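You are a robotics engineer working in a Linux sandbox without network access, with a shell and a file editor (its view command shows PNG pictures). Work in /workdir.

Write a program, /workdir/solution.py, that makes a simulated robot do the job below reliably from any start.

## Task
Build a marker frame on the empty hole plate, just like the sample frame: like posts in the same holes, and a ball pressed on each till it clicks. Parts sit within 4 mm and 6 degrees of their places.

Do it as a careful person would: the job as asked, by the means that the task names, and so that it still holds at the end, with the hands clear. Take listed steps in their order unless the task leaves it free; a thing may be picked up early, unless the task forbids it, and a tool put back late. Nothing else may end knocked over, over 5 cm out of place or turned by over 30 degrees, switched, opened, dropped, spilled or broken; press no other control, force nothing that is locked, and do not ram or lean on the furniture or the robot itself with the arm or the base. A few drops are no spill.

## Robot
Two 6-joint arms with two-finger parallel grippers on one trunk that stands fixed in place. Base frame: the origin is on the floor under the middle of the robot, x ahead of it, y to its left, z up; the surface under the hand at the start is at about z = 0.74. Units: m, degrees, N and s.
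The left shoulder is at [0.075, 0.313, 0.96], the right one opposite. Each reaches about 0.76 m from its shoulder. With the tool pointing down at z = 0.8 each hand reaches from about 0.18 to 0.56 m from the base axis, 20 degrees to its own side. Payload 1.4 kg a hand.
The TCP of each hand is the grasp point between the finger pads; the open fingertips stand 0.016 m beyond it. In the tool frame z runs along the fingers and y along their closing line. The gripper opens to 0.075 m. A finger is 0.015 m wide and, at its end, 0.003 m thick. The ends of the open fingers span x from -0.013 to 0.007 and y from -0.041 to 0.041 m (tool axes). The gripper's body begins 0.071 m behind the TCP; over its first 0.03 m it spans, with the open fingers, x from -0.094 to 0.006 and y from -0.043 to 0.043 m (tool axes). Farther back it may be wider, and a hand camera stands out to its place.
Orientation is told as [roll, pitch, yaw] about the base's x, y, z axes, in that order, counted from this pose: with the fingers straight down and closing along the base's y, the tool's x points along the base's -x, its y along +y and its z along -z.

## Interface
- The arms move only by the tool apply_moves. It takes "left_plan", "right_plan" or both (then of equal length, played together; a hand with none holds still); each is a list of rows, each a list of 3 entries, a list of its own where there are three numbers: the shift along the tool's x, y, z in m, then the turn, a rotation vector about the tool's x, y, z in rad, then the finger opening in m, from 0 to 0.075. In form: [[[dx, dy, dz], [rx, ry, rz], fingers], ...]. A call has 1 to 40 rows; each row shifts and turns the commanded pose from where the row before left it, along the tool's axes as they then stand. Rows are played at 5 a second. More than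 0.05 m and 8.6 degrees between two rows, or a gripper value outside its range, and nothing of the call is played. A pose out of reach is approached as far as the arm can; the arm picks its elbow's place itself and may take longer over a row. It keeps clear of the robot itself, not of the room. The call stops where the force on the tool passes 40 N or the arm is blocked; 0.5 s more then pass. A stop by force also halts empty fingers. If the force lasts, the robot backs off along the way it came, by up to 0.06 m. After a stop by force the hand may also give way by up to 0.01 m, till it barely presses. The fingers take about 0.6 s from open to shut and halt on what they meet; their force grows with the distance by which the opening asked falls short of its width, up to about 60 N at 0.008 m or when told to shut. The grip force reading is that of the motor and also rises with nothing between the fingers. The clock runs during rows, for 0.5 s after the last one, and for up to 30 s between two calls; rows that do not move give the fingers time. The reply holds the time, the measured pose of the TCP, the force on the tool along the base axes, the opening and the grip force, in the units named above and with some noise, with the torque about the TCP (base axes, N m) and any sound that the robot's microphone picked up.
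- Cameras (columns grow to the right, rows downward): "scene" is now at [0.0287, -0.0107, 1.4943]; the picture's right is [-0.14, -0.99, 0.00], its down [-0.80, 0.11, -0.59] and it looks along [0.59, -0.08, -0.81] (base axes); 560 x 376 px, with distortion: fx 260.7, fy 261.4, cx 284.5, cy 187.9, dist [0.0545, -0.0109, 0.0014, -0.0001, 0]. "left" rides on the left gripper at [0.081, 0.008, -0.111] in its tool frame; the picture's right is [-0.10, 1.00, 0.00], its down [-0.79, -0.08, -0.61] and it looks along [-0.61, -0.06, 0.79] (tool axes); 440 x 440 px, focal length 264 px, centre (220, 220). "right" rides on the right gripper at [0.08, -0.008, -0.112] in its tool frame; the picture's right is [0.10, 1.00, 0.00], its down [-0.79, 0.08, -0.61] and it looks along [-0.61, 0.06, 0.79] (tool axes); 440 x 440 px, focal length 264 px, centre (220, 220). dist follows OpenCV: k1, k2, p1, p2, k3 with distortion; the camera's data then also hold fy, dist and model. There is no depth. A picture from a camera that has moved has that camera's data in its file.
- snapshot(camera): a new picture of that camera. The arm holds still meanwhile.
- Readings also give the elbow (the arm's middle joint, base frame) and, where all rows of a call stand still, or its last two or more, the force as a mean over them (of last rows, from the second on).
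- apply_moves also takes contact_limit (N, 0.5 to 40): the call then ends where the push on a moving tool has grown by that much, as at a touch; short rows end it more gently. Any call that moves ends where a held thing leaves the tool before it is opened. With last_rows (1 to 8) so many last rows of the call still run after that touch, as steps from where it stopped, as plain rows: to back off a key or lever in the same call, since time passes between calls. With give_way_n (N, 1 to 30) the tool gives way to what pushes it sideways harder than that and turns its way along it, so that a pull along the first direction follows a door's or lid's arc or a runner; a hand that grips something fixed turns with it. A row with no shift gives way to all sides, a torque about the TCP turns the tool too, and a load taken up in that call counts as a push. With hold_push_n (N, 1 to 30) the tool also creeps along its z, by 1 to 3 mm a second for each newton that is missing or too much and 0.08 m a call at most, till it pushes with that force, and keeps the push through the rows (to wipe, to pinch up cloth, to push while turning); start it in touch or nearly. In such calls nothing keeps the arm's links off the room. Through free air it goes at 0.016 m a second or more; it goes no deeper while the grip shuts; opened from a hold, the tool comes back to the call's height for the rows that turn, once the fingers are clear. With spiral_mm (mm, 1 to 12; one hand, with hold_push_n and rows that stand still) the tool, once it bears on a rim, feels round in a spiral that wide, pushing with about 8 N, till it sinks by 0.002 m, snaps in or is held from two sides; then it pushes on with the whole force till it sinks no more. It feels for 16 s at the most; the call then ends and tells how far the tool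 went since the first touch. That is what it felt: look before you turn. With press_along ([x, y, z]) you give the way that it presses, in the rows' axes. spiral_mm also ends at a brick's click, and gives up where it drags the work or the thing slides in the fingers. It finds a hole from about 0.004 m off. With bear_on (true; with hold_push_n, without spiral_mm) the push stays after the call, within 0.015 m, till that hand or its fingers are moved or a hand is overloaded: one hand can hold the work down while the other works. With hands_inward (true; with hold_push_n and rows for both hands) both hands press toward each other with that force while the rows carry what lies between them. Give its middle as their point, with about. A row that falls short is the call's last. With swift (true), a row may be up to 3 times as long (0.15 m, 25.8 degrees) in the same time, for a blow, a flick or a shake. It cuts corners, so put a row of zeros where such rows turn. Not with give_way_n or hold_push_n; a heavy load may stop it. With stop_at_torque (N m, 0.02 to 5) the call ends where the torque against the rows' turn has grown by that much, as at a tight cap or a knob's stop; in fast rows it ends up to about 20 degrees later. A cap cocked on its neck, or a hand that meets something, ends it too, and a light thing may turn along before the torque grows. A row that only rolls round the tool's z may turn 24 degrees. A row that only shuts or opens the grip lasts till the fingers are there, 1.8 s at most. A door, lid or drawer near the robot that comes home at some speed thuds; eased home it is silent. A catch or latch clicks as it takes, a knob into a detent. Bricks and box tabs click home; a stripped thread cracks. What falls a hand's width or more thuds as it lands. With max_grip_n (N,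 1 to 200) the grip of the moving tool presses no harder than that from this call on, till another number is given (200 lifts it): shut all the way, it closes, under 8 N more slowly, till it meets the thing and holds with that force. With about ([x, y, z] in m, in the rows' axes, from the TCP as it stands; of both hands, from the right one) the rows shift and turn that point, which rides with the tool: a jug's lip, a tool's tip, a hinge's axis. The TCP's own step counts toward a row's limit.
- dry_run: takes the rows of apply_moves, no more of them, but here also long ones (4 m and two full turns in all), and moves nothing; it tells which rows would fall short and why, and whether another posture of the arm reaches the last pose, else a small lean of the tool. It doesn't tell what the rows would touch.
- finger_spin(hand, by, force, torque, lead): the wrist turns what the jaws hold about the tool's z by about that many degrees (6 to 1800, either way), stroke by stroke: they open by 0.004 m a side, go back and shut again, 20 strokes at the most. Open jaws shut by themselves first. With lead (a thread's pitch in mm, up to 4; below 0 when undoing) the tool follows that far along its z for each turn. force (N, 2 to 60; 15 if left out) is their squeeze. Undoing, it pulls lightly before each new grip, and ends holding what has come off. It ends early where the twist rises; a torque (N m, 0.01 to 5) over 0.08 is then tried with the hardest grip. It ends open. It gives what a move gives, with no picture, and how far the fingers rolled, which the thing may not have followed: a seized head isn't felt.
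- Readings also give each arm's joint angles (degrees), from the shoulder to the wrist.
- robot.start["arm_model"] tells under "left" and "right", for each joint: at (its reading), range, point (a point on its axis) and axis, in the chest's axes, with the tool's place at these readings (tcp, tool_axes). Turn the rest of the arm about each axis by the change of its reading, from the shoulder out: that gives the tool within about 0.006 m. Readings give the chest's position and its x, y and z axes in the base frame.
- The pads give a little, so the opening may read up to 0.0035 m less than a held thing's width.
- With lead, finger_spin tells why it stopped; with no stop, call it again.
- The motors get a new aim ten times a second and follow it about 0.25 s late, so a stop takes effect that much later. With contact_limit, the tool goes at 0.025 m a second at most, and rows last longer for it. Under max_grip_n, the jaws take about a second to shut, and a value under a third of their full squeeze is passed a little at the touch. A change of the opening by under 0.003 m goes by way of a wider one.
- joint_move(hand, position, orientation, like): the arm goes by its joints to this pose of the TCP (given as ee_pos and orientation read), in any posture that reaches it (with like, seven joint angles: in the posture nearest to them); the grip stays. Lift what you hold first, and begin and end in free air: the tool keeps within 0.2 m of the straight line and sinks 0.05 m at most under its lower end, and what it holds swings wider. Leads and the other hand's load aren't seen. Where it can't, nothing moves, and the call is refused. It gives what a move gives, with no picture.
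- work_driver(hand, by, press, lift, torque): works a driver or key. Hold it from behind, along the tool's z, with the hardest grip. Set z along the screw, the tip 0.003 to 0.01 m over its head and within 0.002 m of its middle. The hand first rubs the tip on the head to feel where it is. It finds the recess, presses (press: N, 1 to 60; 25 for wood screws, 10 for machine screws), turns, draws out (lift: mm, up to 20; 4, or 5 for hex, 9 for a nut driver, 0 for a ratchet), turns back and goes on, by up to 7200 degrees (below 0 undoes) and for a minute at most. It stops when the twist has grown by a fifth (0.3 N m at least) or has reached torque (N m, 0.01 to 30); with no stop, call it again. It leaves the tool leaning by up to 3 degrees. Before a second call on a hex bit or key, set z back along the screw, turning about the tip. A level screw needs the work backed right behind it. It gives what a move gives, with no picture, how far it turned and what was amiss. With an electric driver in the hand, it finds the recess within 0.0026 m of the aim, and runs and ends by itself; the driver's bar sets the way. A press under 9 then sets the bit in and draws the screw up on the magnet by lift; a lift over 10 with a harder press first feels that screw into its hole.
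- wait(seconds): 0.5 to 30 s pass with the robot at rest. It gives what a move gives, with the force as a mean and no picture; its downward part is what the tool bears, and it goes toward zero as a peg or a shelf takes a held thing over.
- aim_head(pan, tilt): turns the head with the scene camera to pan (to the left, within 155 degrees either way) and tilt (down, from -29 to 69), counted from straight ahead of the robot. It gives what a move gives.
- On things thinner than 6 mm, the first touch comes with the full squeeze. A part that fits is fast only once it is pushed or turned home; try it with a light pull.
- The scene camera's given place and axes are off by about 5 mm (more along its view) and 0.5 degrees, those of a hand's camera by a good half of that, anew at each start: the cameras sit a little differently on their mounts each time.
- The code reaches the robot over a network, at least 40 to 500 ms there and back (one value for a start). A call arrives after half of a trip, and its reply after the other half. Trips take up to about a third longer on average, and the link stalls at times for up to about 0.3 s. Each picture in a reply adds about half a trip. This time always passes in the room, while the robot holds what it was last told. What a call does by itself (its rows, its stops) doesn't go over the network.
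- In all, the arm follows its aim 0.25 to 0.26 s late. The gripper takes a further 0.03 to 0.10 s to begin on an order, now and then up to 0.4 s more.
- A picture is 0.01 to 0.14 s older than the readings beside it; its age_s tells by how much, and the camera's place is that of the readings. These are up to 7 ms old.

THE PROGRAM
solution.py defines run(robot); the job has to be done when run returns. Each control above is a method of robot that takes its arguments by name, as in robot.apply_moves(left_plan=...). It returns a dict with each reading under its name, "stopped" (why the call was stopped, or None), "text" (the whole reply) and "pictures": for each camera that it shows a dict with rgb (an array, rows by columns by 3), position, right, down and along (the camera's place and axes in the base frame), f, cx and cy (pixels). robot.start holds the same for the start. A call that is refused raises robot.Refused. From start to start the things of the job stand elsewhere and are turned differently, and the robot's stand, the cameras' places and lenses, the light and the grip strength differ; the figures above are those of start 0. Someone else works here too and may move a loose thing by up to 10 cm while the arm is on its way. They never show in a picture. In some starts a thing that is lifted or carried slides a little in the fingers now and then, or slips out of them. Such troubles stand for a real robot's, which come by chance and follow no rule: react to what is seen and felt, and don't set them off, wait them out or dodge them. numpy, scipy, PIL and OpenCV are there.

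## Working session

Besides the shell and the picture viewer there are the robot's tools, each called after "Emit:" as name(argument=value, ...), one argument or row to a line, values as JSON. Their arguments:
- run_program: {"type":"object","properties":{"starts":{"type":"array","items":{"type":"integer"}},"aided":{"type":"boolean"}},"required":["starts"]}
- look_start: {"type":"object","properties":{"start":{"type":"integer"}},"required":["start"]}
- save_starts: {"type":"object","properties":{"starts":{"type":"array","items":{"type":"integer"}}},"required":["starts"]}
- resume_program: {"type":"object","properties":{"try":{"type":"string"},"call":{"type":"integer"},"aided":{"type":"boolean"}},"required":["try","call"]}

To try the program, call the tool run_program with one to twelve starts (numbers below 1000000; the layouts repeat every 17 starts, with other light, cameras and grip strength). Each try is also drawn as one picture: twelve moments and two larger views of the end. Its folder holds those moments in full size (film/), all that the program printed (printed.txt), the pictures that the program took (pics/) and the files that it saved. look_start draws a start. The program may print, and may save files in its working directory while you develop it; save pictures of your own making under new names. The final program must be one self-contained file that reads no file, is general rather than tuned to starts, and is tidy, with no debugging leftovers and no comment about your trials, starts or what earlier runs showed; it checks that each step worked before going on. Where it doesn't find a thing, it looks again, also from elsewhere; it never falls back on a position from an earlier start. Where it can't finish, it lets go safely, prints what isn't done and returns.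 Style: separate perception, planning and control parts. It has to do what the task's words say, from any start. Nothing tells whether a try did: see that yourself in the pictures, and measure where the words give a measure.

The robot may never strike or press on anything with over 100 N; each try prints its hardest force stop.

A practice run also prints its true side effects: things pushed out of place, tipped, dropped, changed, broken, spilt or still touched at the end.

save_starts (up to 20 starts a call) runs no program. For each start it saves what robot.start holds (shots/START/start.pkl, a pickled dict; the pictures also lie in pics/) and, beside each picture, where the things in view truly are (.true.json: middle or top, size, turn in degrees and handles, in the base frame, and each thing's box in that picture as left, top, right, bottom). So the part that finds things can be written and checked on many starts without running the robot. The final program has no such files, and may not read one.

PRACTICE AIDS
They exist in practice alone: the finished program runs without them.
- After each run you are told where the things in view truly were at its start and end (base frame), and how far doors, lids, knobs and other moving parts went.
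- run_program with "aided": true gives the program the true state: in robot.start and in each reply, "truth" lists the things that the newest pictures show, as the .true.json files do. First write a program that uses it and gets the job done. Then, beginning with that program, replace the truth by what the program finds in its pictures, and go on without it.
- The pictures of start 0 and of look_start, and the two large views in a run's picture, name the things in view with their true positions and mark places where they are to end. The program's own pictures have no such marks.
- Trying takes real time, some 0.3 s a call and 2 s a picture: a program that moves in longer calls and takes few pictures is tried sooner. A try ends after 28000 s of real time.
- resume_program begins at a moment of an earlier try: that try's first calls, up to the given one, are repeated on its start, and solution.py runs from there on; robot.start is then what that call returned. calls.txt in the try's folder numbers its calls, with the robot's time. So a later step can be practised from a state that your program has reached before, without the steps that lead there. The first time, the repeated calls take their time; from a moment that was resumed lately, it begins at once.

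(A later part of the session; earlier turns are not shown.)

```bash
cd /workdir; cat src/p2_see.py
```

```text
# =============================================================================
# Perception: pictures
# =============================================================================

TABLE_COLOUR = np.array([0.85, 1.0, 0.86])   # under white light, green set to 1


def table_colour(rgb):
    """The table's colour in a picture, or None if too little of it shows."""
    r, g, b = np.moveaxis(rgb.astype(np.float32), -1, 0)
    green = (g > 0.535 * (r + b)) & (g > r) & (g > b) & (g > 60)
    return np.median(rgb[green], axis=0) if green.sum() > 4000 else None


def camera_pose(picture):
    axes = np.stack([picture["right"], picture["down"], picture["along"]], 1)
    return Pose(Rotation.from_matrix(axes).as_matrix(), np.array(picture["position"], float))


def sample(image, pixels, outside=0.0):
    """Interpolated values of an image at any array of (column, row) places."""
    flat = np.nan_to_num(pixels.reshape(-1, 2), nan=-9).astype(np.float32)
    width = 1024
    padded = np.zeros((-(-max(len(flat), 1) // width) * width, 2), np.float32)
    padded[:len(flat)] = flat
    values = cv2.remap(image, padded.reshape(-1, width, 2), None, cv2.INTER_LINEAR,
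                       borderMode=cv2.BORDER_CONSTANT, borderValue=(outside,) * 3)
    return values.reshape(len(padded), -1)[:len(flat)].reshape(pixels.shape[:-1] + image.shape[2:])


class View:
    """A white-balanced picture with its camera, and the hand if that is in it."""

    def __init__(self, picture, camera, table, tool=None, opening=None):
        self.camera, self.tool, self.opening = camera, tool, opening
        self.focal = np.array([picture["f"], picture.get("fy", picture["f"])])
        self.centre = np.array([picture["cx"], picture["cy"]]) - 0.5
        self.distortion = np.array(picture.get("dist", np.zeros(5)), float)
        self.rgb = (picture["rgb"] * (TABLE_COLOUR / table)).astype(np.float32)
        self.size = np.array(self.rgb.shape[1::-1])

    @property
    def eye(self):
        return self.camera.pos

    def project(self, points):
        local = (points - self.eye) @ self.camera.rot
        flat = local[..., :2] / np.maximum(local[..., 2:], 1e-3)
        if self.distortion.any():
            k1, k2, p1, p2, k3 = self.distortion
            x, y = flat[..., 0], flat[..., 1]
            r2 = np.minimum(x * x + y * y, 4.0)
            radial = 1 + r2 * (k1 + r2 * (k2 + r2 * k3))
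            flat = np.stack([x * radial + 2 * p1 * x * y + p2 * (r2 + 2 * x * x),
                             y * radial + 2 * p2 * x * y + p1 * (r2 + 2 * y * y)], -1)
        return flat * self.focal + self.centre

    def rays(self, pixels):
        flat = ((pixels - self.centre) / self.focal).reshape(-1, 1, 2)
        flat = cv2.undistortPoints(flat, np.eye(3), self.distortion).reshape(pixels.shape)
        return unit(np.concatenate([flat, np.ones_like(flat[..., :1])], -1)) @ self.camera.rot.T

    def at_height(self, points, z):
        """Where the lines of sight through these points come to height z."""
        rays = points - self.eye
        return self.eye + rays * ((z - self.eye[Z]) / np.minimum(rays[..., Z], -1e-4))[..., None]

    def shows(self, points, margin=1.5 * MM):
        """Whether points are in the picture and not behind the hand."""
        pixels = self.project(points)
        shown = np.all((pixels > 3) & (pixels < self.size - 4), axis=-1)
        if self.tool is not None:
            to_tool = self.tool.inverse()
            eye = to_tool.place(self.eye)
            rays = to_tool.place(points) - eye
            depths = np.minimum(np.arange(0.06, 0.175, 0.0025), norm(rays)[..., None])
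            along = eye + unit(rays)[..., None, :] * depths[..., None]
            shown &= ~inside_hand(along, self.opening, margin).any(-1)
        return shown

    @cached_property
    def likeness(self):
        """For each colour that matters, how much every pixel looks like it (0 to 1)."""
        r, g, b = np.moveaxis(self.rgb, -1, 0)
        light = (r + g + b) / 3
        hue = (g - b) / np.maximum(r - b, 0.05)
        warmth = (r - b) / np.maximum(light, 0.2)
        greenness = (g - (r + b) / 2) / np.maximum(light, 0.2)
        maps = {
            "red": ramp(r - g, 0.08, 0.28) * ramp(hue, 0.42, 0.28),
            "orange": ramp(r - b, 0.4, 0.8) * ramp(hue, 0.2, 0.3) * ramp(hue, 0.65, 0.55),
            "yellow": ramp(np.minimum(r, g) - b, 0.22, 0.42) * ramp(hue, 0.48, 0.6)
            * ramp(warmth, 0.35, 0.6),
            "blue": ramp(b - r, 0.12, 0.35),
            "beige": ramp(warmth, 0.07, 0.13) * ramp(greenness, 0.1, 0.06) * ramp(light, 0.7, 0.95),
            "pale": ramp(greenness, 0.125, 0.06) * ramp(np.abs(warmth), 0.15, 0.08)
            * ramp(light, 0.45, 0.65),
            "green": ramp(greenness, 0.07, 0.12) * ramp(np.abs(warmth), 0.3, 0.15)
            * ramp(light, 0.3, 0.45),
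            "dark": ramp(self.rgb.max(-1), 0.6, 0.35),
        }
        return {name: image.astype(np.float32) for name, image in maps.items()}

    @cached_property
    def contrast(self):
        """Linear colour mixes, in which an edge of that colour keeps its exact place."""
        r, g, b = np.moveaxis(self.rgb, -1, 0)
        light = (r + g + b) / 3
        return {"red": r - g, "yellow": (r + g) / 2 - b, "blue": b - r, "dark": -light,
                "white": self.rgb.min(-1),
                "any": np.stack([light, r + b - 2 * g, 1.2 * (r - b)], -1)}


class Chart:
    """A picture redrawn on a level plane, as if seen from straight above."""

    def __init__(self, view, low, high, cell, z):
        self.low, self.cell = np.array(low[:2]), cell
        xs, ys = np.meshgrid(np.arange(low[X], high[X], cell), np.arange(low[Y], high[Y], cell))
        self.points = np.stack([xs, ys, np.full_like(xs, z)], -1)
        self.pixels = view.project(self.points)
        step = 1 if view.tool is None else 4
        shown = view.shows(self.points[::step, ::step], 3 * MM).astype(np.float32)
        self.shown = cv2.resize(shown, xs.shape[::-1], interpolation=cv2.INTER_LINEAR)

    def draw(self, image):
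        return sample(image, self.pixels)

    def read(self, drawing, points):
        return sample(drawing, (points[..., :2] - self.low) / self.cell)

    def offsets(self, reach):
        """The (x, y) places of the cells of a square filter."""
        steps = spread(reach, self.cell)
        return np.stack(np.meshgrid(steps, steps), -1)


def contrast_filter(inside, outside):
    return (inside / inside.sum() - outside / outside.sum()).astype(np.float32)


# =============================================================================
# Perception: plates, holders and clutter
# =============================================================================

def find_rectangles(chart, drawing, half, count, least):
    """Level poses (yaw up to a half turn) of the best matching rectangles."""
    offsets = chart.offsets(norm(half) + 12 * MM)
    yaws = np.arange(0, 180, 3) * DEG
    scores = []
    for yaw in yaws:
        beyond = np.max(np.abs(offsets @ turn_about(Z, yaw)[:2, :2]) - half, axis=-1)
        kernel = contrast_filter((beyond < 0) & (beyond > -20 * MM), (beyond > 0) & (beyond < 10 * MM))
        scores.append(cv2.filter2D(drawing, -1, kernel))
    best, yaw_index = np.max(scores, axis=0), np.argmax(scores, axis=0)
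    found = []
    while len(found) < count and best.max() > least:
        cell = np.unravel_index(best.argmax(), best.shape)
        found.append(level_pose(*chart.points[cell], yaws[yaw_index[cell]]))
        best[norm(chart.points - chart.points[cell]) < 1.8 * half.min()] = 0
    return found


def ring_response(view, chart):
    distance = norm(chart.offsets(13 * MM))
    kernel = contrast_filter(np.abs(distance - RING_RADIUS) < 1.3 * MM,
                             (distance < 4 * MM) | (np.abs(distance - 11.5 * MM) < 1.3 * MM))
    return cv2.filter2D(chart.draw(view.contrast["white"]), -1, kernel) * chart.shown


def search_plate(view, guess, reach, swing):
    """The level pose near the guess that best explains rings, outline and corner mark.

    Returns it with its score and, for each hole, the nearest ring and its strength.
    """
    span = reach + 0.15
    chart = Chart(view, guess.pos - span, guess.pos + span, 1.5 * MM, PLATE_Z)
    rings = ring_response(view, chart)
    rings = np.clip(rings / max(np.percentile(rings, 99.95), 0.05), 0, 1).astype(np.float32)
    soft_rings = cv2.GaussianBlur(cv2.dilate(rings, np.ones((5, 5))), (0, 0), 1.5)
    mark = cv2.GaussianBlur(chart.draw(view.likeness["orange"]), (0, 0), 3)
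    dark = (chart.draw(view.likeness["dark"]) - 0.5) * chart.shown

    steps = grid_of(spread(reach, 3 * MM), spread(reach, 3 * MM), spread(swing, 1.5 * DEG))
    poses = level_pose(guess.pos[X] + steps[:, 0], guess.pos[Y] + steps[:, 1], PLATE_Z,
                       guess.yaw + steps[:, 2])
    border = np.array([[x, y, 0] for x in (-1, -0.5, 0, 0.5, 1) for y in (-1, -0.33, 0.33, 1)
                       if 1 in (abs(x), abs(y))])
    inner = PLATE_MIDDLE + border * [*(PLATE_HALF - 6 * MM), 0]
    scores = (chart.read(soft_rings, poses.place_all(HOLES)).sum(-1)
              + 4 * chart.read(mark, poses.place(CORNER_MARK))
              + 8 * chart.read(dark, poses.place_all(inner)).mean(-1))
    pose = poses[scores.argmax()]

    around = np.pad(grid_of(*[spread(7 * MM, 0.5 * MM)] * 2), ((0, 0), (0, 1)))
    places = pose.place(HOLES)[:, None] + around
    strength = chart.read(rings, places)
    return pose, scores.max(), places[np.arange(len(HOLES)), strength.argmax(1)], strength.max(1)


def nudged(pose, change):
    return Pose(turn(change[3:]) @ pose.rot, pose.pos + change[:3])


@dataclass(frozen=True)
class PlateSight:
    """A plate as one picture shows it, with the covariance of (shift, turn)."""
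    pose: Pose
    covariance: np.ndarray
    rings: int


def track_plate(view, guess):
    """Fit the plate's full pose to its white rings, from a guess a few mm off."""
    doubt = np.repeat([6 * MM, 1 * DEG], 3)
    spokes = np.tile(heading(np.arange(20) * 18 * DEG), (len(HOLES), 1))
    hole_of = np.repeat(np.arange(len(HOLES)), 20)
    on_ring = HOLES[hole_of] + spokes * RING_RADIUS
    shown = view.shows(guess.place(on_ring), 2.5 * MM)
    change = np.zeros(6)
    for reach in (4.5 * MM, 3.2 * MM, 2.6 * MM):
        pose = nudged(guess, change * doubt)
        steps = np.linspace(-reach, reach, 25)
        profile = sample(view.contrast["white"], view.project(
            pose.place(on_ring[:, None] + spokes[:, None] * steps[:, None])))
        floor = np.maximum(profile[:, :3].min(1), profile[:, -3:].min(1))
        height = profile.max(1) - floor
        good = shown & (floor < 0.65) & (height > 0.2)
        if good.sum() < 20:
            return None
        weight = np.clip(profile - (floor + 0.4 * height)[:, None], 0, None)[good]
        ridge = on_ring[good] + spokes[good] * (weight @ steps / weight.sum(1))[:, None]
        seen = view.project(pose.place(ridge))
        tangent = view.project(pose.place(ridge + np.cross(UP, spokes[good]) * 1e-4)) - seen
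        normal = unit(tangent[:, ::-1] * [1, -1])

        def misfit(values):
            pixels = view.project(nudged(guess, values * doubt).place(on_ring[good]))
            return np.concatenate([dot(pixels - seen, normal) / 0.25, values])

        fit = least_squares(misfit, change, loss="soft_l1")
        change = fit.x
    agreeing = np.bincount(hole_of[good][np.abs(fit.fun[:-6]) < 2], minlength=len(HOLES))
    rings = int(np.sum(agreeing >= 8))
    if rings < 3 or agreeing.sum() < 0.7 * good.sum():
        return None
    covariance = np.linalg.inv(fit.jac.T @ fit.jac) * np.outer(doubt, doubt)
    return PlateSight(nudged(guess, change * doubt), covariance, rings)


def locate_plate(view, guess, reach):
    """The plate's pose in a hand camera's picture, when the guess may be far off."""
    pose, score, rings, strength = search_plate(view, guess, reach, 9 * DEG)
    clear = strength > 0.35
    if clear.sum() < 4 or score < 5:
        return None
    doubt = np.repeat([15 * MM, 4 * DEG], 3)
    seen = view.project(rings[clear])

    def misfit(values):
        pixels = view.project(nudged(pose, values * doubt).place(HOLES[clear]))
        return np.concatenate([(pixels - seen).ravel() / 0.7, values])

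    change = least_squares(misfit, np.zeros(6), loss="soft_l1").x
    return track_plate(view, nudged(pose, change * doubt))


def find_plates(view):
    """Rough poses of the hole plates in the head camera's picture, the clearest first."""
    chart = Chart(view, *WORK_AREA, 4 * MM, (TABLE_Z + PLATE_Z) / 2)
    found = []
    for middle in find_rectangles(chart, chart.draw(view.likeness["dark"]), PLATE_HALF, 4, 0.35):
        tries = []
        for yaw in (middle.yaw, middle.yaw + np.pi):
            pos = middle.pos - turn_about(Z, yaw) @ PLATE_MIDDLE
            tries.append(search_plate(view, level_pose(*pos, yaw), 12 * MM, 6 * DEG)[:2])
        found.append(max(tries, key=lambda result: result[1]))
    return [pose for pose, score in sorted(found, key=lambda result: -result[1]) if score > 8][:2]


def find_holders(view):
    chart = Chart(view, *WORK_AREA, 3 * MM, TABLE_Z + 12 * MM)
    return find_rectangles(chart, chart.draw(view.likeness["beige"]), HOLDER_HALF, 2, 0.45)


def find_bulky_things(view):
    """Large coloured patches, as (pose of the highest that their top may be, half size)."""
    chart = Chart(view, WORK_AREA[0], WORK_AREA[1] + [0.3, 0.4], 3 * MM, TABLE_Z)
    found = []
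    for colour in ("red", "yellow", "blue"):
        mask = (chart.draw(view.likeness[colour]) > 0.2).astype(np.uint8)
        mask = cv2.morphologyEx(mask, cv2.MORPH_CLOSE, np.ones((5, 5)))
        mask = cv2.morphologyEx(mask, cv2.MORPH_OPEN, np.ones((9, 9)))
        for contour in cv2.findContours(mask, cv2.RETR_EXTERNAL, cv2.CHAIN_APPROX_SIMPLE)[0]:
            middle, size, angle = cv2.minAreaRect(contour)
            half = np.array(size) * chart.cell / 2
            if half.prod() > (20 * MM) ** 2:
                height = np.clip(3 * half.min() - 70 * MM, 5 * MM, 0.4)
                place = chart.low + np.array(middle) * chart.cell
                found.append((level_pose(*place, TABLE_Z + height, angle * DEG), half))
    return found


# =============================================================================
# Perception: posts, balls and fingertips
# =============================================================================

BEVEL = 0.4 * MM        # how much its rounded rims shorten a post's outline
COLOUR_FRINGE = 0.7     # pixels by which colour fades out inside an outline


def silhouette_scores(view, kind, middles, axes, likeness):
    """For many placements of a part: its colour within the outline, less that round it."""
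    rays = unit(middles - view.eye)
    slant = dot(axes, rays)[:, None]
    lengthwise = unit(axes - rays * slant + 1e-6)
    crosswise = np.cross(rays, lengthwise) * kind.radius
    if kind is BALL:
< truncated lines 319-436 >
...) for piece in pieces]


def clear_of_itself(eye, part, contrast, points):
    """Whether points of a ball's outline are not hidden by its own sphere or socket."""
    if part.kind is not BALL:
        return np.ones(len(points), bool)
    offsets = points - part.origin
    if contrast == "any":
        return angle_between(offsets, -part.axis) > 44 * DEG
    rays = unit(points - eye)
    behind = dot(offsets, rays)
    return (behind < -1 * MM) | (norm(offsets - rays * behind[:, None]) > BALL.radius + 1.2 * MM)


def find_edges(view, contrast, pixels, normals, reach):
    """Along each normal: how far off the strongest fitting edge lies, and if there is one."""
    steps = spread(reach + 1.5, 0.25)
    profile = sample(view.contrast[contrast], pixels[:, None] + normals[:, None] * steps[:, None])
    fall = profile[:, :-4] - profile[:, 4:]
    energy = norm(fall) if contrast == "any" else np.maximum(fall, 0)
    steps = steps[2:-2]
    peak = np.argmax(energy * np.exp(-0.5 * (steps / (reach + 0.5)) ** 2) * (np.abs(steps) <= reach), 1)
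    strength = energy[np.arange(len(peak)), peak]
    weight = (np.clip(energy - 0.5 * strength[:, None], 0, None) + 1e-9) \
        * (np.abs(steps - steps[peak][:, None]) <= 1.5)
    found = strength > (0.035 if contrast == "any" else 0.07)
    if contrast == "dark":
        within = pixels + normals * (steps[peak][:, None] - 2)
        found &= sample(view.likeness["dark"], within) > 0.6
    return weight @ steps / weight.sum(1), found


@dataclass(frozen=True)
class Doubt:
    """How far a guess may be off: across, sideways and along its axis, and in two leans."""
    shift: tuple
    lean: tuple


def fit_part(view, guess, doubt, sideways=None, start=None, reaches=(4, 2.5, 1.5)):
    """Fit a part's outline to the picture.  Returns it and the share of edges that agree."""
    sideways = across(guess.axis)[0] if sideways is None else sideways
    forth = unit(np.cross(sideways, guess.axis))
    frame = np.array([forth, np.cross(guess.axis, forth), guess.axis])
    shift, lean = np.array(doubt.shift), np.array(doubt.lean)
    viewpoint = dot(view.eye - guess.origin, guess.axis)

    def placed(values):
        return Part(guess.kind, guess.origin + (values[:3] * shift) @ frame,
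                    unit(guess.axis + (values[3:5] * lean) @ frame[:2]))

    values = np.zeros(6)
    if start is not None:
        values[:3] = frame @ (start.origin - guess.origin) / shift
        values[3:5] = frame[:2] @ start.axis / max(dot(start.axis, guess.axis), 0.3) / lean
    for reach in reaches:
        part = placed(values)
        seen, normals, usable, found = [], [], [], []
        for contrast, points, tangents, inner in outline(view.eye, part, viewpoint):
            pixels = view.project(points)
            normal = unit((view.project(points + 1e-4 * tangents) - pixels)[:, ::-1] * [1, -1])
            normal *= np.sign(dot(normal, pixels - view.project(inner)))[:, None]
            offset, there = find_edges(view, contrast, pixels, normal, reach)
            seen.append(pixels + normal * offset[:, None])
            normals.append(normal)
            found.append(there)
            shown = view.shows(points, 1.2 * MM) & clear_of_itself(view.eye, part, contrast, points)
            usable.append(shown & (there | (contrast != "dark")))
        seen, normals, usable, found = map(np.concatenate, (seen, normals, usable, found))
        good = usable & found
        if good.sum() < 6:
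            return guess, 0.0

        def gaps(trial):
            points = np.vstack([piece[1] for piece in outline(view.eye, placed(trial), viewpoint)])
            fringe = 0.15 * trial[5] if guess.kind is BALL else COLOUR_FRINGE + 0.3 * trial[5]
            return dot(view.project(points[good]) - seen[good], normals[good]) - fringe

        def misfit(trial):
            gap = gaps(trial)
            softened = gap / (1 + (gap / (0.35 * reach)) ** 2) ** 0.4
            return np.concatenate([softened / (0.2 * np.sqrt(good.sum() / 8)), trial])

        values = least_squares(misfit, values, diff_step=None, method="lm").x
    return placed(values), np.sum(np.abs(gaps(values)) < 0.7) / usable.sum()


def measure_resting(view, part):
    """Refine a part that stands or lies at a known height; also tells how well it fits."""
    if part.upright:
        fitted, agreement = fit_part(view, part, Doubt((4 * MM, 4 * MM, 3 * MM), (0.1 * DEG, 0.1 * DEG)))
    else:
        fitted, agreement = fit_part(view, part, Doubt((3 * MM, 4 * MM, 4 * MM), (0.1 * DEG, 8 * DEG)),
                                     unit(np.cross(UP, part.axis)))
    note(None, "   size cue z", (fitted.origin - part.origin)[Z] / MM)  # dbg
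    return replace(fitted, origin=view.at_height(fitted.origin, part.origin[Z])), agreement


def pinpoint(far_eye, far_point, near_eye, near_point):
    """The point on the near line of sight that best suits the far one and the height given."""
    far_ray, near_ray = unit(far_point - far_eye), unit(near_point - near_eye)
    slopes = np.r_[np.cross(far_ray, near_ray) / (0.7 * MM), near_ray[Z] / (0.9 * MM)]
    misses = np.r_[np.cross(far_ray, far_point - near_point) / (0.7 * MM), 0]
    return near_point + near_ray * (slopes @ misses) / (slopes @ slopes)


def socket_axis(view, middle, plates):
    """A ball's axis, from where its black socket shows; and how plainly it shows."""
    ray = unit(middle - view.eye)
    first, second = across(ray)
    offsets = grid_of(*[spread(23 * MM, 1 * MM)] * 2)
    points = middle + offsets @ np.array([first, second])
    known = view.shows(points)
    on_ball = norm(offsets) < BALL.radius
    for plate in plates:
        for z in (TABLE_Z, PLATE_Z):
            known &= on_ball | ~covers(plate_middle(plate), PLATE_HALF, view.at_height(points, z), 3 * MM)
    evidence = (sample(view.likeness["dark"], view.project(points)) - 0.5) * known

    tilt, yaw = grid_of(np.array([30, 45, 60, 73, 85, 100, 120, 145, 170]), np.arange(0, 360, 6)).T * DEG
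    tilt, yaw = np.r_[0, tilt], np.r_[0, yaw]
    axes = heading(yaw) * np.sin(tilt)[:, None] + UP * np.cos(tilt)[:, None]
    pointing = -axes @ np.array([first, second]).T
    sine, cosine = norm(pointing)[:, None], (axes @ ray)[:, None]
    along = unit(pointing) @ offsets.T
    aside = (unit(pointing)[:, ::-1] * [1, -1]) @ offsets.T
    bulge = np.abs(cosine) * np.sqrt(np.maximum(SOCKET_RADIUS ** 2 - aside ** 2, 0))
    socket = ((np.abs(aside) < SOCKET_RADIUS) & (along > 10 * MM * sine - bulge)
              & (along < BALL.below * sine + bulge) & (~on_ball | (cosine > 0)))
    scores = socket @ evidence + 12 * (tilt == 0) + 4 * np.isclose(tilt, LYING_BALL_TILT)
    best = scores.argmax()
    return axes[best], scores[best]


def stud_end_first(view, post):
    """Turn a lying post's axis so that it runs from the broad foot to the thin stud."""
    def stub_width(end, outward):
        sideways = unit(np.cross(outward, end - view.eye))
        along, aside = np.meshgrid(np.linspace(7, 14, 8) * MM, spread(9 * MM, 0.5 * MM))
        points = end + along[..., None] * outward + aside[..., None] * sideways
        colours = sample(view.contrast["any"], view.project(points))
        ground = np.linspace(colours[:3].mean(0), colours[-3:].mean(0), len(colours))
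        return np.mean(np.minimum(norm(colours - ground), 0.15) * (np.abs(aside) < 4.5 * MM))

    top = post.at(post.kind.body)
    if stub_width(post.origin, -post.axis) >= stub_width(top, post.axis):
        return post
    return Part(post.kind, top, -post.axis)


def study_part(view, guess, support, plates):
    """Find a part near a guess in a hand camera's picture, and how it stands or lies."""
    kind = guess.kind
    score, part = spot_part(view, kind, guess.middle, 14 * MM, 0.7 * MM, support, view.likeness[kind.colour])
    if score < 0.45:
        return None
    if kind is BALL:
        axis = socket_axis(view, part.origin, plates)[0]
        if axis[Z] < 1:
            part = Part(BALL, view.at_height(part.origin, part.tip[Z] + BALL.radius), axis)
    elif not part.upright:
        part = stud_end_first(view, part)
    part, agreement = measure_resting(view, part)
    note(None, "study", score, agreement, part)  # dbg
    return part if agreement > 0.35 else None


def colour_cover(view, part):
    """The share of a post's body or a ball that shows its colour; NaN if it is hidden."""
    ray = unit(part.middle - view.eye)
    sideways = unit(np.cross(part.axis, ray)) * part.kind.radius
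    lengthwise = np.cross(ray, sideways) if part.kind is BALL else part.axis * part.kind.body / 2
    pattern = grid_of(np.linspace(-0.7, 0.7, 7), [-0.4, 0, 0.4])
    points = part.middle + pattern @ np.array([lengthwise, sideways])
    shown = view.shows(points)
    if shown.mean() < 0.6:
        return np.nan
    return sample(view.likeness[part.kind.colour], view.project(points[shown])).mean()


def read_pattern(view, plate):
    """The kind of post in each hole of a finished frame."""
    pattern = {}
    for hole in range(len(HOLES)):
        scores = [colour_cover(view, seated(kind, plate, hole))
                  * colour_cover(view, seated(BALL, plate, hole, kind)) for kind in POSTS]
        if np.nan_to_num(scores).max() > 0.12:
            pattern[hole] = POSTS[np.nanargmax(scores)]
    return pattern


def find_loose_parts(view, support, known, clutter):
    """The posts and balls that stand or lie about on the table."""
    ground = view.likeness["green"] + view.likeness["beige"]
    table = cv2.morphologyEx((view.likeness["green"] > 0.5).astype(np.uint8), cv2.MORPH_OPEN, np.ones((7, 7)))
    hull = cv2.convexHull(cv2.findNonZero(table))
    ring = heading(np.arange(16) * 22.5 * DEG) * 24 * MM
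    parts = []
    for kind in (*POSTS, BALL):
        for score, part in spot_parts(view, kind, WORK_AREA, support, known):
            behind = view.at_height(part.middle, TABLE_Z)
            on_plate = support(BALL, behind) == PLATE_Z or support(BALL, part.middle) == PLATE_Z
            if (score > (0.55 if kind is BALL else 0.45)
                    and cv2.pointPolygonTest(hull, view.project(part.middle).tolist(), False) > 0
                    and (on_plate or sample(ground, view.project(part.middle + ring)).mean() > 0.3)
                    and not any(covers(pose, half, behind, 4 * MM) for pose, half in clutter)):
                parts.append(part)
    return parts


def find_fingertip(view, sign):
    """The pixel of one fingertip in front of the plain table, or None."""
    tip = FINGER_TIP * [1, sign, 1] + [0, sign * view.opening / 2, 0]
    expected, root = view.project(view.tool.place(np.array([tip, tip + np.array([-5.5, 3 * sign, -20]) * MM])))
    forth = unit(expected - root)
    aside = forth[::-1] * [-1, 1]
    along, side = np.arange(-32, 24, 0.25), np.arange(-22, 22, 0.25)
    patch = sample(view.rgb, expected + along[:, None, None] * forth + side[:, None] * aside)[..., 1]
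    finger, table = np.percentile(patch, 3), np.median(patch[-40:])
    labels = cv2.connectedComponents((patch < (finger + table) / 2).astype(np.uint8))[1]
    if table < 0.6 or not labels[0].any():
        return None
    rows, columns = np.nonzero(labels == np.bincount(labels[0][labels[0] > 0]).argmax())
    end = rows > rows.max() - 12
    if not 140 < end.sum() < 330 or rows.max() > len(along) - 16:
        return None
    return (expected + forth * (along[0] + 0.25 * (rows[end].mean() + 5))
            + aside * (side[0] + 0.25 * columns[end].mean()))


def camera_shift(view):
    """How far a hand's camera sits from its given place (tool frame), by the fingertips."""
    pixels = [find_fingertip(view, sign) for sign in (-1, 1)]
    if any(pixel is None for pixel in pixels):
        return None
    rays = view.rays(np.array(pixels)) @ view.tool.rot
    span = np.array([0, view.opening + 2 * FINGER_TIP[Y], 0])
    depths = np.linalg.lstsq(np.stack([-rays[0], rays[1]], 1), span, rcond=None)[0]
    tips = rays * depths[:, None]
    shift = FINGER_TIP * [1, 0, 1] - tips.mean(0) - view.tool.inverse().place(view.eye)
    return shift if norm(tips[1] - tips[0] - span) < 1 * MM and norm(shift) < 14 * MM else None


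# =============================================================================
# Perception: the arms' true poses
# =============================================================================

class Calibration:
    """A Kalman filter over both arms' errors and the plate's place, fed by plate sights."""
    SIGHT_NOISE = np.diag(np.repeat([0.6 * MM, 0.12 * DEG], 3) ** 2)

    def __init__(self):
        size = len(ArmModel.SPREAD)
        self.slots = {side: slice(i * size, (i + 1) * size) for i, side in enumerate(SIDES.values())}
        self.state = np.concatenate([ArmModel.typical(side).values for side in self.slots] + [np.zeros(3)])
        self.covariance = np.diag(np.concatenate([ArmModel.SPREAD] * 2 + [np.ones(3)]) ** 2)
        self.models = {}
        self._publish()

    def _publish(self):
        self.models = {side: ArmModel(side, self.state[slot].copy()) for side, slot in self.slots.items()}

    @staticmethod
    def _plate_of(state):
        return level_pose(state[-3], state[-2], PLATE_Z, state[-1])

    @property
    def plate(self):
        return self._plate_of(self.state)

    def place_plate(self, pose, shift=10 * MM, swing=1.5 * DEG):
        """Start afresh from a rough pose of the plate."""
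        self.state[-3:] = pose.pos[X], pose.pos[Y], pose.yaw
        self.covariance[-3:, :] = self.covariance[:, -3:] = 0
        self.loosen_plate(shift, swing)

    def loosen_plate(self, shift, swing):
        self.covariance[-3:, -3:] += np.diag([shift, shift, swing]) ** 2

    def learn(self, side, q, tool, sight):
        """Take in a sight of the plate, made with joints q while the tool was thought at tool."""
        plate_in_tool = tool.inverse() @ sight.pose

        def misfit(state):
            seen = ArmModel(side, state[self.slots[side]]).pose(q) @ plate_in_tool
            plate = self._plate_of(state)
            return np.concatenate([seen.pos - plate.pos, turn_vector(seen.rot @ plate.rot.T)])

        def slopes(state):
            here = misfit(state)
            return here, np.array([misfit(state + step) - here for step in 1e-6 * np.eye(len(state))]).T / 1e-6

        noise = sight.covariance + self.SIGHT_NOISE
        error, slope = slopes(self.state)
        if error @ np.linalg.solve(slope @ self.covariance @ slope.T + noise, error) > 30:
            self.loosen_plate(30 * MM, 10 * DEG)
        state = self.state
        for _ in range(2):
            gain = self.covariance @ slope.T @ np.linalg.inv(slope @ self.covariance @ slope.T + noise)
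            state = self.state - gain @ (error + slope @ (self.state - state))
            error, slope = slopes(state)
        keep = np.eye(len(state)) - gain @ slope
        self.covariance = keep @ self.covariance @ keep.T + gain @ noise @ gain.T
        self.state = state
        self._publish()
```

```bash
cd /workdir; sed -n 308,440p src/p2_see.py
```

```text
BEVEL = 0.4 * MM        # how much its rounded rims shorten a post's outline
COLOUR_FRINGE = 0.7     # pixels by which colour fades out inside an outline


def silhouette_scores(view, kind, middles, axes, likeness):
    """For many placements of a part: its colour within the outline, less that round it."""
    rays = unit(middles - view.eye)
    slant = dot(axes, rays)[:, None]
    lengthwise = unit(axes - rays * slant + 1e-6)
    crosswise = np.cross(rays, lengthwise) * kind.radius
    if kind is BALL:
        half_length = kind.radius
        circle = heading(np.arange(10) * 36 * DEG)[:, :2]
        inside, outside = np.vstack([0.3 * circle[::2], 0.75 * circle]), 1.35 * circle
    else:
        half_length = kind.body / 2 * np.sqrt(1 - slant ** 2) + kind.radius * np.abs(slant)
        inside = grid_of(np.linspace(-0.8, 0.8, 6), [-0.55, 0, 0.55])
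        outside = np.vstack([grid_of([-0.5, 0, 0.5], [-1.6, 1.6]), grid_of([-1.25, 1.25], [-0.4, 0.4])])

    def mean_at(pattern):
        points = (middles[:, None] + (lengthwise * half_length)[:, None] * pattern[:, :1]
                  + crosswise[:, None] * pattern[:, 1:])
        return sample(likeness, view.project(points)).mean(1)

    return mean_at(inside) - 0.6 * mean_at(outside)


def spot_part(view, kind, seed, reach, step, support, likeness):
    """The best scoring way for a part to stand or lie near the line of sight through seed."""
    if kind is BALL:
        ways = [(UP, BALL.below)]
    else:
        ways = [(UP, None)] + [(axis, kind.radius) for axis in heading(np.arange(0, 180, 12) * DEG)]
    shifts = np.pad(grid_of(*[spread(reach, step)] * 2), ((0, 0), (0, 1)))
    best = (-1.0, None)
    for axis, lift in ways:
        z = support(kind, view.at_height(seed, PLATE_Z + kind.body / 2))
        z = max(z, TABLE_Z + kind.below) + kind.body / 2 if lift is None else z + lift
        middles = view.at_height(seed, z) + shifts
        scores = silhouette_scores(view, kind, middles, np.broadcast_to(axis, middles.shape), likeness)
        score = scores.max() + (0.1 if axis is UP and kind is not BALL else 0.0)
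        if score > best[0]:
            best = (score, Part(kind, middles[scores.argmax()] - axis * kind.body / 2, axis))
    return best


def paint_out(view, likeness, part, grow):
    """Remove a part's outline from a colour map, so that it is not found again."""
    ends = view.project(np.array([part.origin, part.at(part.kind.body)]))
    depth = dot(part.middle - view.eye, view.camera.rot[:, Z])
    width = 2 * part.kind.radius * view.focal[0] / max(depth, 0.05) + 2 * grow
    start, end = (tuple(int(v) for v in np.clip(np.round(16 * p), -1e5, 1e5)) for p in ends)
    cv2.line(likeness, start, end, 0.0, int(np.ceil(width)), cv2.LINE_8, 4)


def spot_parts(view, kind, area, support, known=()):
    """All parts of a kind over a rectangle of the table, other than those known."""
    likeness = view.likeness[kind.colour].copy()
    for part in known:
        if part.kind is kind:
            paint_out(view, likeness, part, 1.5)
    chart = Chart(view, *area, 2 * MM, PLATE_Z + kind.body / 2)
    blur = 0.6 * kind.radius / chart.cell
    untried = chart.shown.copy()
    found = []
    for _ in range(40):
        drawing = chart.draw(likeness)
        blobs = (cv2.GaussianBlur(drawing, (0, 0), blur)
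                 - cv2.GaussianBlur(drawing, (0, 0), 3 * blur)) * untried
        if blobs.max() < 0.17:
            break
        seed = chart.points[np.unravel_index(blobs.argmax(), blobs.shape)]
        score, part = spot_part(view, kind, seed, 8 * MM + kind.body / 2, 1.5 * MM, support, likeness)
        untried[norm(chart.points - seed) < 2 * kind.radius] = 0
        if score > 0.45:
            found.append((score, part))
            paint_out(view, likeness, part, 1.5)
    return found


def arc(centre, radius, toward, sideways, angles):
    """Points and tangents of a circle, the angles counted from the direction toward."""
    cos, sin = np.cos(angles)[:, None], np.sin(angles)[:, None]
    return centre + radius * (cos * toward + sin * sideways), cos * sideways - sin * toward


def cylinder_outline(eye, part, low, high, radius):
    """The two sides of a cylinder on the part's axis, and a maker of arcs round it."""
    offset = eye - part.origin
    level = offset - dot(offset, part.axis) * part.axis
    toward = unit(level + 1e-9)
    sideways = np.cross(part.axis, toward)
    edge = np.arccos(min(radius / norm(level), 0.9))
    heights = np.linspace(low + 2 * MM, high - 2 * MM, 4 + int((high - low) / (8 * MM)))
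    feet = arc(part.origin, radius, toward, sideways, np.array([-edge, edge]))[0]
    points = (feet[:, None] + heights[:, None] * part.axis).reshape(-1, 3)

    def rim(height, far, angles, rim_radius=radius):
        return arc(part.at(height), rim_radius, -toward if far else toward, sideways,
                   np.array(angles) * DEG)

    return (points, np.broadcast_to(part.axis, points.shape)), rim


def outline(eye, part, viewpoint):
    """The edges of a part as (contrast, points, tangents, a point on their bright side).

    Which edges there are follows from viewpoint, the eye's height along the part's axis.
    """
    kind = part.kind
    whole, flanks = np.linspace(-65, 65, 11), [-70, -56, -42, 42, 56, 70]
    if kind is BALL:
        ray = part.origin - eye
        shrink = kind.radius / norm(ray)
        limb = arc(part.origin - unit(ray) * kind.radius * shrink,
                   kind.radius * np.sqrt(1 - shrink ** 2), *across(unit(ray)),
                   np.arange(40) * 9 * DEG)
        neck = -np.sqrt(kind.radius ** 2 - SOCKET_RADIUS ** 2)
        sides, rim = cylinder_outline(eye, part, -kind.below, neck, SOCKET_RADIUS)
        inner = part.at((neck - kind.below) / 2)
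        return [("any", *limb, part.origin), ("dark", *sides, inner),
                ("dark", *rim(-kind.below, viewpoint < -kind.below, whole), inner),
                ("dark", *rim(neck, False, whole[2:-2]), part.at(-2 * kind.below))]
    sides, rim = cylinder_outline(eye, part, 0, kind.body, kind.radius)
    over, under = viewpoint > kind.body, viewpoint < 0
    pieces = [(*sides, part.middle),
              (*rim(BEVEL, under, flanks if under else whole), part.middle),
              (*rim(kind.body - BEVEL, over, flanks if over else whole), part.middle)]
    return [(kind.colour, *piece) for piece in pieces]


def clear_of_itself(eye, part, contrast, points):
    """Whether points of a ball's outline are not hidden by its own sphere or socket."""
```

```bash
cd /workdir; cat src/p3_plan.py src/p3b_choice.py
```

```text
# =============================================================================
# Planning: what is where, and room for the hand
# =============================================================================

@dataclass(frozen=True, eq=False)
class Block:
    """Something in the way: a rounded rectangle, from the floor up to its pose."""
    pose: Pose
    half: np.ndarray
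    radius: float = 0.0

    @classmethod
    def around(cls, part):
        radius = part.kind.radius
        low, high = part.at(radius - part.kind.below), part.at(part.kind.above - radius)
        middle, run = (low + high) / 2, high - low
        pose = level_pose(*middle[:2], max(low[Z], high[Z]) + radius, np.arctan2(run[Y], run[X]))
        return cls(pose, np.array([norm(run[:2]) / 2, 0]), radius)

    def gaps(self, points):
        local = (points - self.pose.pos) @ self.pose.rot
        x, y = np.abs(local[..., X]) - self.half[X], np.abs(local[..., Y]) - self.half[Y]
        beside = np.hypot(np.maximum(x, 0), np.maximum(y, 0)) - self.radius
        above = local[..., Z]
        return np.where(np.minimum(beside, above) > 0, np.hypot(beside, above), np.maximum(beside, above))


TABLE = Block(level_pose(0.57, 0, TABLE_Z, 0), np.array([0.5, 0.7]))
BACK_WALL = Block(level_pose(1.45, 0, 2, 0), np.array([0.5, 1.0]))


def least_gaps(blocks, poses, points):
    """For each pose and block, how near these points of the tool come to it."""
    placed = poses.place_all(points)
    reach = norm(points).max() + 0.05
    gaps = [block.gaps(placed).min(-1) if block.gaps(poses.pos).min() < reach
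            else np.full(poses.pos.shape[:-1], 0.05) for block in blocks]
    return np.stack(gaps, -1)


@lru_cache
def hand_points(opening):
    """Points on the skin of the fingers, the gripper's body and its camera."""
    half = []
    for z in np.array([16, 8, 1, -6, -16, -26, -37, -48, -60]) * MM:
        far, thickness = np.interp(z, FINGER_Z, FINGER_FAR_X), np.interp(z, FINGER_Z, FINGER_THICKNESS)
        xs = np.linspace(far, FINGER_NEAR_X, 2 + int((FINGER_NEAR_X - far) / (14 * MM)))
        half.append(grid_of(xs, opening / 2 + np.array([0, thickness]), [z]))
    half.append(grid_of(np.linspace(-94, 6, 7), [8, 26, 44], [-71]) * MM)
    half.append(grid_of([-94, 6], [8, 26, 44], [-90, -115, -145]) * MM)
    half.append(grid_of([30, 50], [8], [-135]) * MM)
    half.append(grid_of([62, 81, 100], [9, 27], [-130, -105]) * MM)
    half = np.vstack(half)
    return np.vstack([half, half * [1, -1, 1]])


def part_points(part):
    """Points on the skin of a part."""
    first, second = across(part.axis)
    ring = np.array([first, second, -first, -second]) * part.kind.radius
    heights = np.linspace(-part.kind.below, part.kind.body, 5)
    return (part.origin + heights[:, None, None] * part.axis + ring).reshape(-1, 3)


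@dataclass(frozen=True)
class Slot:
    """One part of the frame: a post in a hole, or the ball on that post."""
    kind: Kind
    hole: int
    post: Kind

    def __str__(self):
        return f"{self.kind.name} at {HOLE_NAMES[self.hole]}"

    def on(self, plate):
        return seated(self.kind, plate, self.hole, self.post)

    @property
    def base(self):
        return Slot(self.post, self.hole, self.post)


@dataclass(frozen=True)
class Layout:
    """Where everything on the table is."""
    plate: Pose
    fixtures: tuple    # blocks for the sample, the holders and other clutter
    holders: tuple
    loose: tuple
    filled: frozenset

    def blocks(self, but=None):
        """Everything that is in the way, but for one loose part or filled slot."""
        parts = ([part for part in self.loose if part is not but]
                 + [slot.on(self.plate) for slot in self.filled if slot != but])
        return [TABLE, BACK_WALL, Block(plate_middle(self.plate), PLATE_HALF), *self.fixtures,
                *map(Block.around, parts)]

    def support(self, kind, point):
        """The height of what a part at this place rests on."""
        if covers(plate_middle(self.plate), PLATE_HALF, point):
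            return PLATE_Z
        if any(covers(holder, HOLDER_HALF, point) for holder in self.holders):
            return TABLE_Z + HOLDER_HEIGHTS[kind is not BALL]
        return TABLE_Z


# =============================================================================
# Planning: grips and stances
# =============================================================================

SPINS = np.arange(0, 360, 10) * DEG
GRIP_TILTS = np.arange(-55, 61, 5) * DEG
CAMERA_IN_TOOL = np.array([81, 0, -111]) * MM
LOOK_LIFT = 75 * MM
IMPOSSIBLE = 1000.0


def pick_opening(kind):
    return 2 * kind.radius + 20 * MM


def grip_on(kind, tilt, lying):
    """A part in the tool frame, held so that the tool leans by tilt when it is upright."""
    axis = np.array([-np.sin(tilt), 0, -np.cos(tilt)])
    if kind is BALL:
        return Part(kind, np.array([1.5, 0, 8.5] if lying else [-1, 0, 4]) * MM, axis)
    pad = np.array([3.5, 0, 13] if lying else [2, 0, 10]) * MM
    inset = 6 * MM if lying else min(kind.body / 2 - 1 * MM, 16 * MM)
    return Part(kind, pad - axis * (kind.body - inset), axis)


def tilt_of(grip):
    return np.arctan2(-grip.axis[X], -grip.axis[Z])


def tool_poses(grip, part, spins):
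    """The tool poses that put the gripped part where part is, at these spins about its axis."""
    upright = tool_rotation(tilt_of(grip), 0.0)
    upright = turn_between(upright @ grip.axis, UP) @ upright
    rot = turn_between(UP, part.axis) @ turn_about(Z, spins) @ upright
    return Pose(rot, part.origin - rot @ grip.origin)


@dataclass(frozen=True)
class Stance:
    cost: float
    spin: float


def best_stance(model, grip, part, blocks, spins=SPINS):
    """The spin about a part's axis that gives the hand most ease, room and sight."""
    poses = tool_poses(grip, part, spins)
    q = model.joints(poses)
    possible = in_range(q) & in_range(model.joints(poses.shifted(LOOK_LIFT * UP)), 3 * DEG)
    possible &= poses.rot[:, Z, Z] < -0.4
    if not possible.any():
        return Stance(IMPOSSIBLE, 0.0)
    poses, q, spins = poses[possible], q[possible], spins[possible]
    gaps = least_gaps(blocks, poses, hand_points(pick_opening(part.kind)))
    wanted = np.array([18 * MM if block.radius else 10 * MM for block in blocks])
    crowding = np.sum((np.maximum(wanted - gaps, 0) / (5 * MM)) ** 2, -1)
    crowding[np.any(gaps < wanted / 7, -1)] = IMPOSSIBLE
    sight_lines = np.linspace([grip.tip, grip.origin], [CAMERA_IN_TOOL] * 2, 14)[2:].reshape(-1, 3)
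    parts = [block for block in blocks if block.radius] or [BACK_WALL]
    hidden = 2 * ramp(least_gaps(parts, poses, sight_lines).min(-1), 9 * MM, 2 * MM)
    strain = ((q[:, 5] / (80 * DEG)) ** 2 + ((q[:, 4] - np.pi / 2) / (45 * DEG)) ** 2
              + 1.5 * ramp(q[:, 2], 55 * DEG, 34 * DEG) + 30 * poses.rot[:, Z, Y] ** 2)
    costs = crowding + hidden + strain
    return Stance(min(costs.min(), IMPOSSIBLE), spins[costs.argmin()])


def tilt_cost(tilt, pressing):
    """Pressing is surest with the camera looking down on the work at a slant."""
    if not pressing:
        return (tilt / (45 * DEG)) ** 2
    return ((tilt - 12 * DEG) / (18 * DEG)) ** 2


def nearest_pose(grip, part, tool):
    """The tool pose that puts the gripped part where part is, turning least from tool."""
    rot = turn_between(tool.rot @ grip.axis, part.axis) @ tool.rot
    return Pose(rot, part.origin - rot @ grip.origin)


# =============================================================================
# Planning: paths
# =============================================================================

ROW_STEP, ROW_TURN = 22 * MM, 5 * DEG


def straight(start, end, step=ROW_STEP):
    """Poses on the straight way from start to end, without start."""
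    swing = turn_vector(end.rot @ start.rot.T)
    count = int(np.ceil(max(norm(end.pos - start.pos) / step, norm(swing) / ROW_TURN, 1)))
    shares = np.linspace(0, 1, count + 1)[1:, None]
    return Pose(turn(shares * swing) @ start.rot, start.pos + shares * (end.pos - start.pos))


def sweep(model, start, end):
    """Joint angles on the way from one pose to another, slowing toward the end."""
    first, last = model.joints(start), model.joints(end)
    rows = max(norm(end.pos - start.pos) / ROW_STEP, np.abs(last - first).max() / ROW_TURN)
    shares = np.linspace(0, 1, int(1.15 * rows) + 3)[1:, None]
    return first + (1 - (1 - shares) ** 1.5) * (last - first)


def route(model, start, end, blocks, points):
    """Joint angles that rise, cross and sink from start to end, as low as leaves room."""
    best = (-np.inf, None)
    for level in np.arange(min(start.pos[Z], end.pos[Z]), 1.0, 10 * MM):
        first, last = (pose.shifted(max(level - pose.pos[Z], 0) * UP) for pose in (start, end))
        crossing = sweep(model, first, last)
        path = [model.joints(straight(start, first))] if level > start.pos[Z] else []
        path += [crossing] + ([model.joints(straight(last, end, 15 * MM))] if level > end.pos[Z] else [])
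        path = np.vstack(path)
        if not in_range(path, 6 * DEG).all():
            continue
        halfway = (crossing + np.vstack([model.joints(first), crossing[:-1]])) / 2
        gap = least_gaps(blocks, model.pose(np.vstack([crossing, halfway])), points).min()
        if gap > best[0]:
            best = (gap, path)
        if gap > 22 * MM:
            break
    return best[1]


def park_pose(side):
    """Where a hand hides nothing from the head camera."""
    return Pose(tool_rotation(0.0, 20 * DEG * side), np.array([0.27, 0.42 * side, 0.96]))


def viewing_postures(model, plate, blocks, count):
    """Joint angles, as unlike each other as may be, from which the camera sees the plate."""
    tilt, swing, distance, aside = grid_of(np.array([0, 15, 30]) * DEG, spread(50 * DEG, 25 * DEG),
                                           [0.24, 0.29, 0.34], spread(20 * DEG, 20 * DEG)).T
    yaw = bearing(model.side, plate.pos) + swing
    slant = np.minimum(tilt + 18 * DEG, 45 * DEG)
    eye = plate.pos + distance[:, None] * (np.cos(slant)[:, None] * UP
                                           - np.sin(slant)[:, None] * heading(yaw + aside))
    rot = tool_rotation(tilt, yaw)
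    poses = Pose(rot, eye - rot @ CAMERA_IN_TOOL)
    q = model.joints(poses)
    usable = in_range(q) & (least_gaps(blocks, poses, hand_points(FULL_OPENING)).min(-1) > 30 * MM)
    usable &= poses.pos[:, X] > 0.25
    q = q[usable]
    if not len(q):
        return q
    traits = q * [3, 1.5, 1, 1.5, 1.5, 1]
    chosen = [norm(traits - traits.mean(0)).argmin()]
    while len(chosen) < min(count, len(q)):
        chosen.append(norm(traits[:, None] - traits[chosen]).min(1).argmax())
    return q[chosen[:1] + sorted(chosen[1:], key=lambda index: q[index, 5])]


# =============================================================================
# Planning: which part goes next, and where
# =============================================================================

RELAY_COST = 14.0


@dataclass(frozen=True, eq=False)
class Move:
    """A part, how an arm grips it, and the slot that it is meant for."""
    cost: float
    side: int
    part: Part
    grip: Part
    spin: float
    slot: Slot
    direct: bool


def grips_for(kind, lying):
    tilts = GRIP_TILTS if lying else GRIP_TILTS[GRIP_TILTS > -12 * DEG]
    return [grip_on(kind, tilt, lying) for tilt in tilts]


def mount_stance(model, grip, slot, layout):
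    stance = best_stance(model, grip, slot.on(layout.plate), layout.blocks(slot.base))
    return replace(stance, cost=stance.cost + tilt_cost(tilt_of(grip), True))


def choose_move(models, layout, slots, dislikes):
    """The next move toward filling these slots, or None if no part for them can be gripped.

    Parts are shared out among the slots first.  Then goes the part that is easy
    to take and whose slot would be hardest to reach once the others are filled.
    """
    @lru_cache(maxsize=None)
    def picks(part):
        blocks = layout.blocks(part)
        return {(side, index): (grip, best_stance(model, grip, part, blocks))
                for side, model in models.items() for index, grip in enumerate(grips_for(part.kind, not part.upright))}

    @lru_cache(maxsize=None)
    def mounts(slot, lying):
        return {(side, index): mount_stance(model, grip, slot, layout).cost
                for side, model in models.items() for index, grip in enumerate(grips_for(slot.kind, lying))}

    def best_move(part, slot):
        moves = []
        for key, (grip, stance) in picks(part).items():
            cost = stance.cost + dislikes(key[0], part)
            relay = RELAY_COST + min(mounts(slot, False).values()) + tilt_cost(tilt_of(grip), False)
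            direct = mounts(slot, not part.upright)[key] + dislikes(key[0], slot)
            moves.append(Move(cost + min(direct, relay), key[0], part, grip, stance.spin, slot, direct <= relay))
        return min(moves, key=lambda move: move.cost)

    chosen = []
    for kind in {slot.kind for slot in slots}:
        table = [[best_move(part, slot) for slot in slots if slot.kind is kind]
                 for part in layout.loose if part.kind is kind]
        if table:
            pairs = zip(*linear_sum_assignment([[move.cost for move in row] for row in table]))
            chosen += [table[row][column] for row, column in pairs]

    def urgency(move):
        crowded = replace(layout, filled=layout.filled | set(slots) - {move.slot})
        now, later = (mount_stance(models[move.side], move.grip, move.slot, state).cost for state in (layout, crowded))
        return min(later - now, 30) - 0.3 * (move.cost - now) if move.direct else -0.3 * move.cost

    return max((move for move in chosen if move.cost < IMPOSSIBLE), key=urgency, default=None)


def resting(kind, place):
    """A part standing on the table."""
    return Part(kind, np.array([place[X], place[Y], TABLE_Z + kind.below]))


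def choose_spot(models, side, grip, layout, slot):
    """A free spot on the table where this arm can stand the part for a grip that reaches the slot."""
    blocks = layout.blocks()
    places = grid_of(np.arange(0.28, 0.68, 0.03), spread(0.42, 0.03), [TABLE_Z + 2 * MM])
    room = np.min([block.gaps(places) for block in blocks if block is not TABLE], axis=0)
    later = [(mount_stance(model, again, slot, layout).cost, model, again)
             for model in models.values() for again in grips_for(grip.kind, False)]
    later = sorted(later, key=lambda option: option[0])[:2]
    best = (IMPOSSIBLE, None, None)
    for place, gap in zip(places[room > 35 * MM], room[room > 35 * MM]):
        part = resting(grip.kind, place)
        stance = best_stance(models[side], grip, part, blocks)
        cost = stance.cost + 3 * ramp(gap, 70 * MM, 35 * MM) + 5 * norm(place - layout.plate.pos)
        if cost < best[0]:
            cost += min(best_stance(model, again, part, blocks).cost for _, model, again in later)
            best = min(best, (cost, part, stance.spin), key=lambda option: option[0])
    return best[1:]
```

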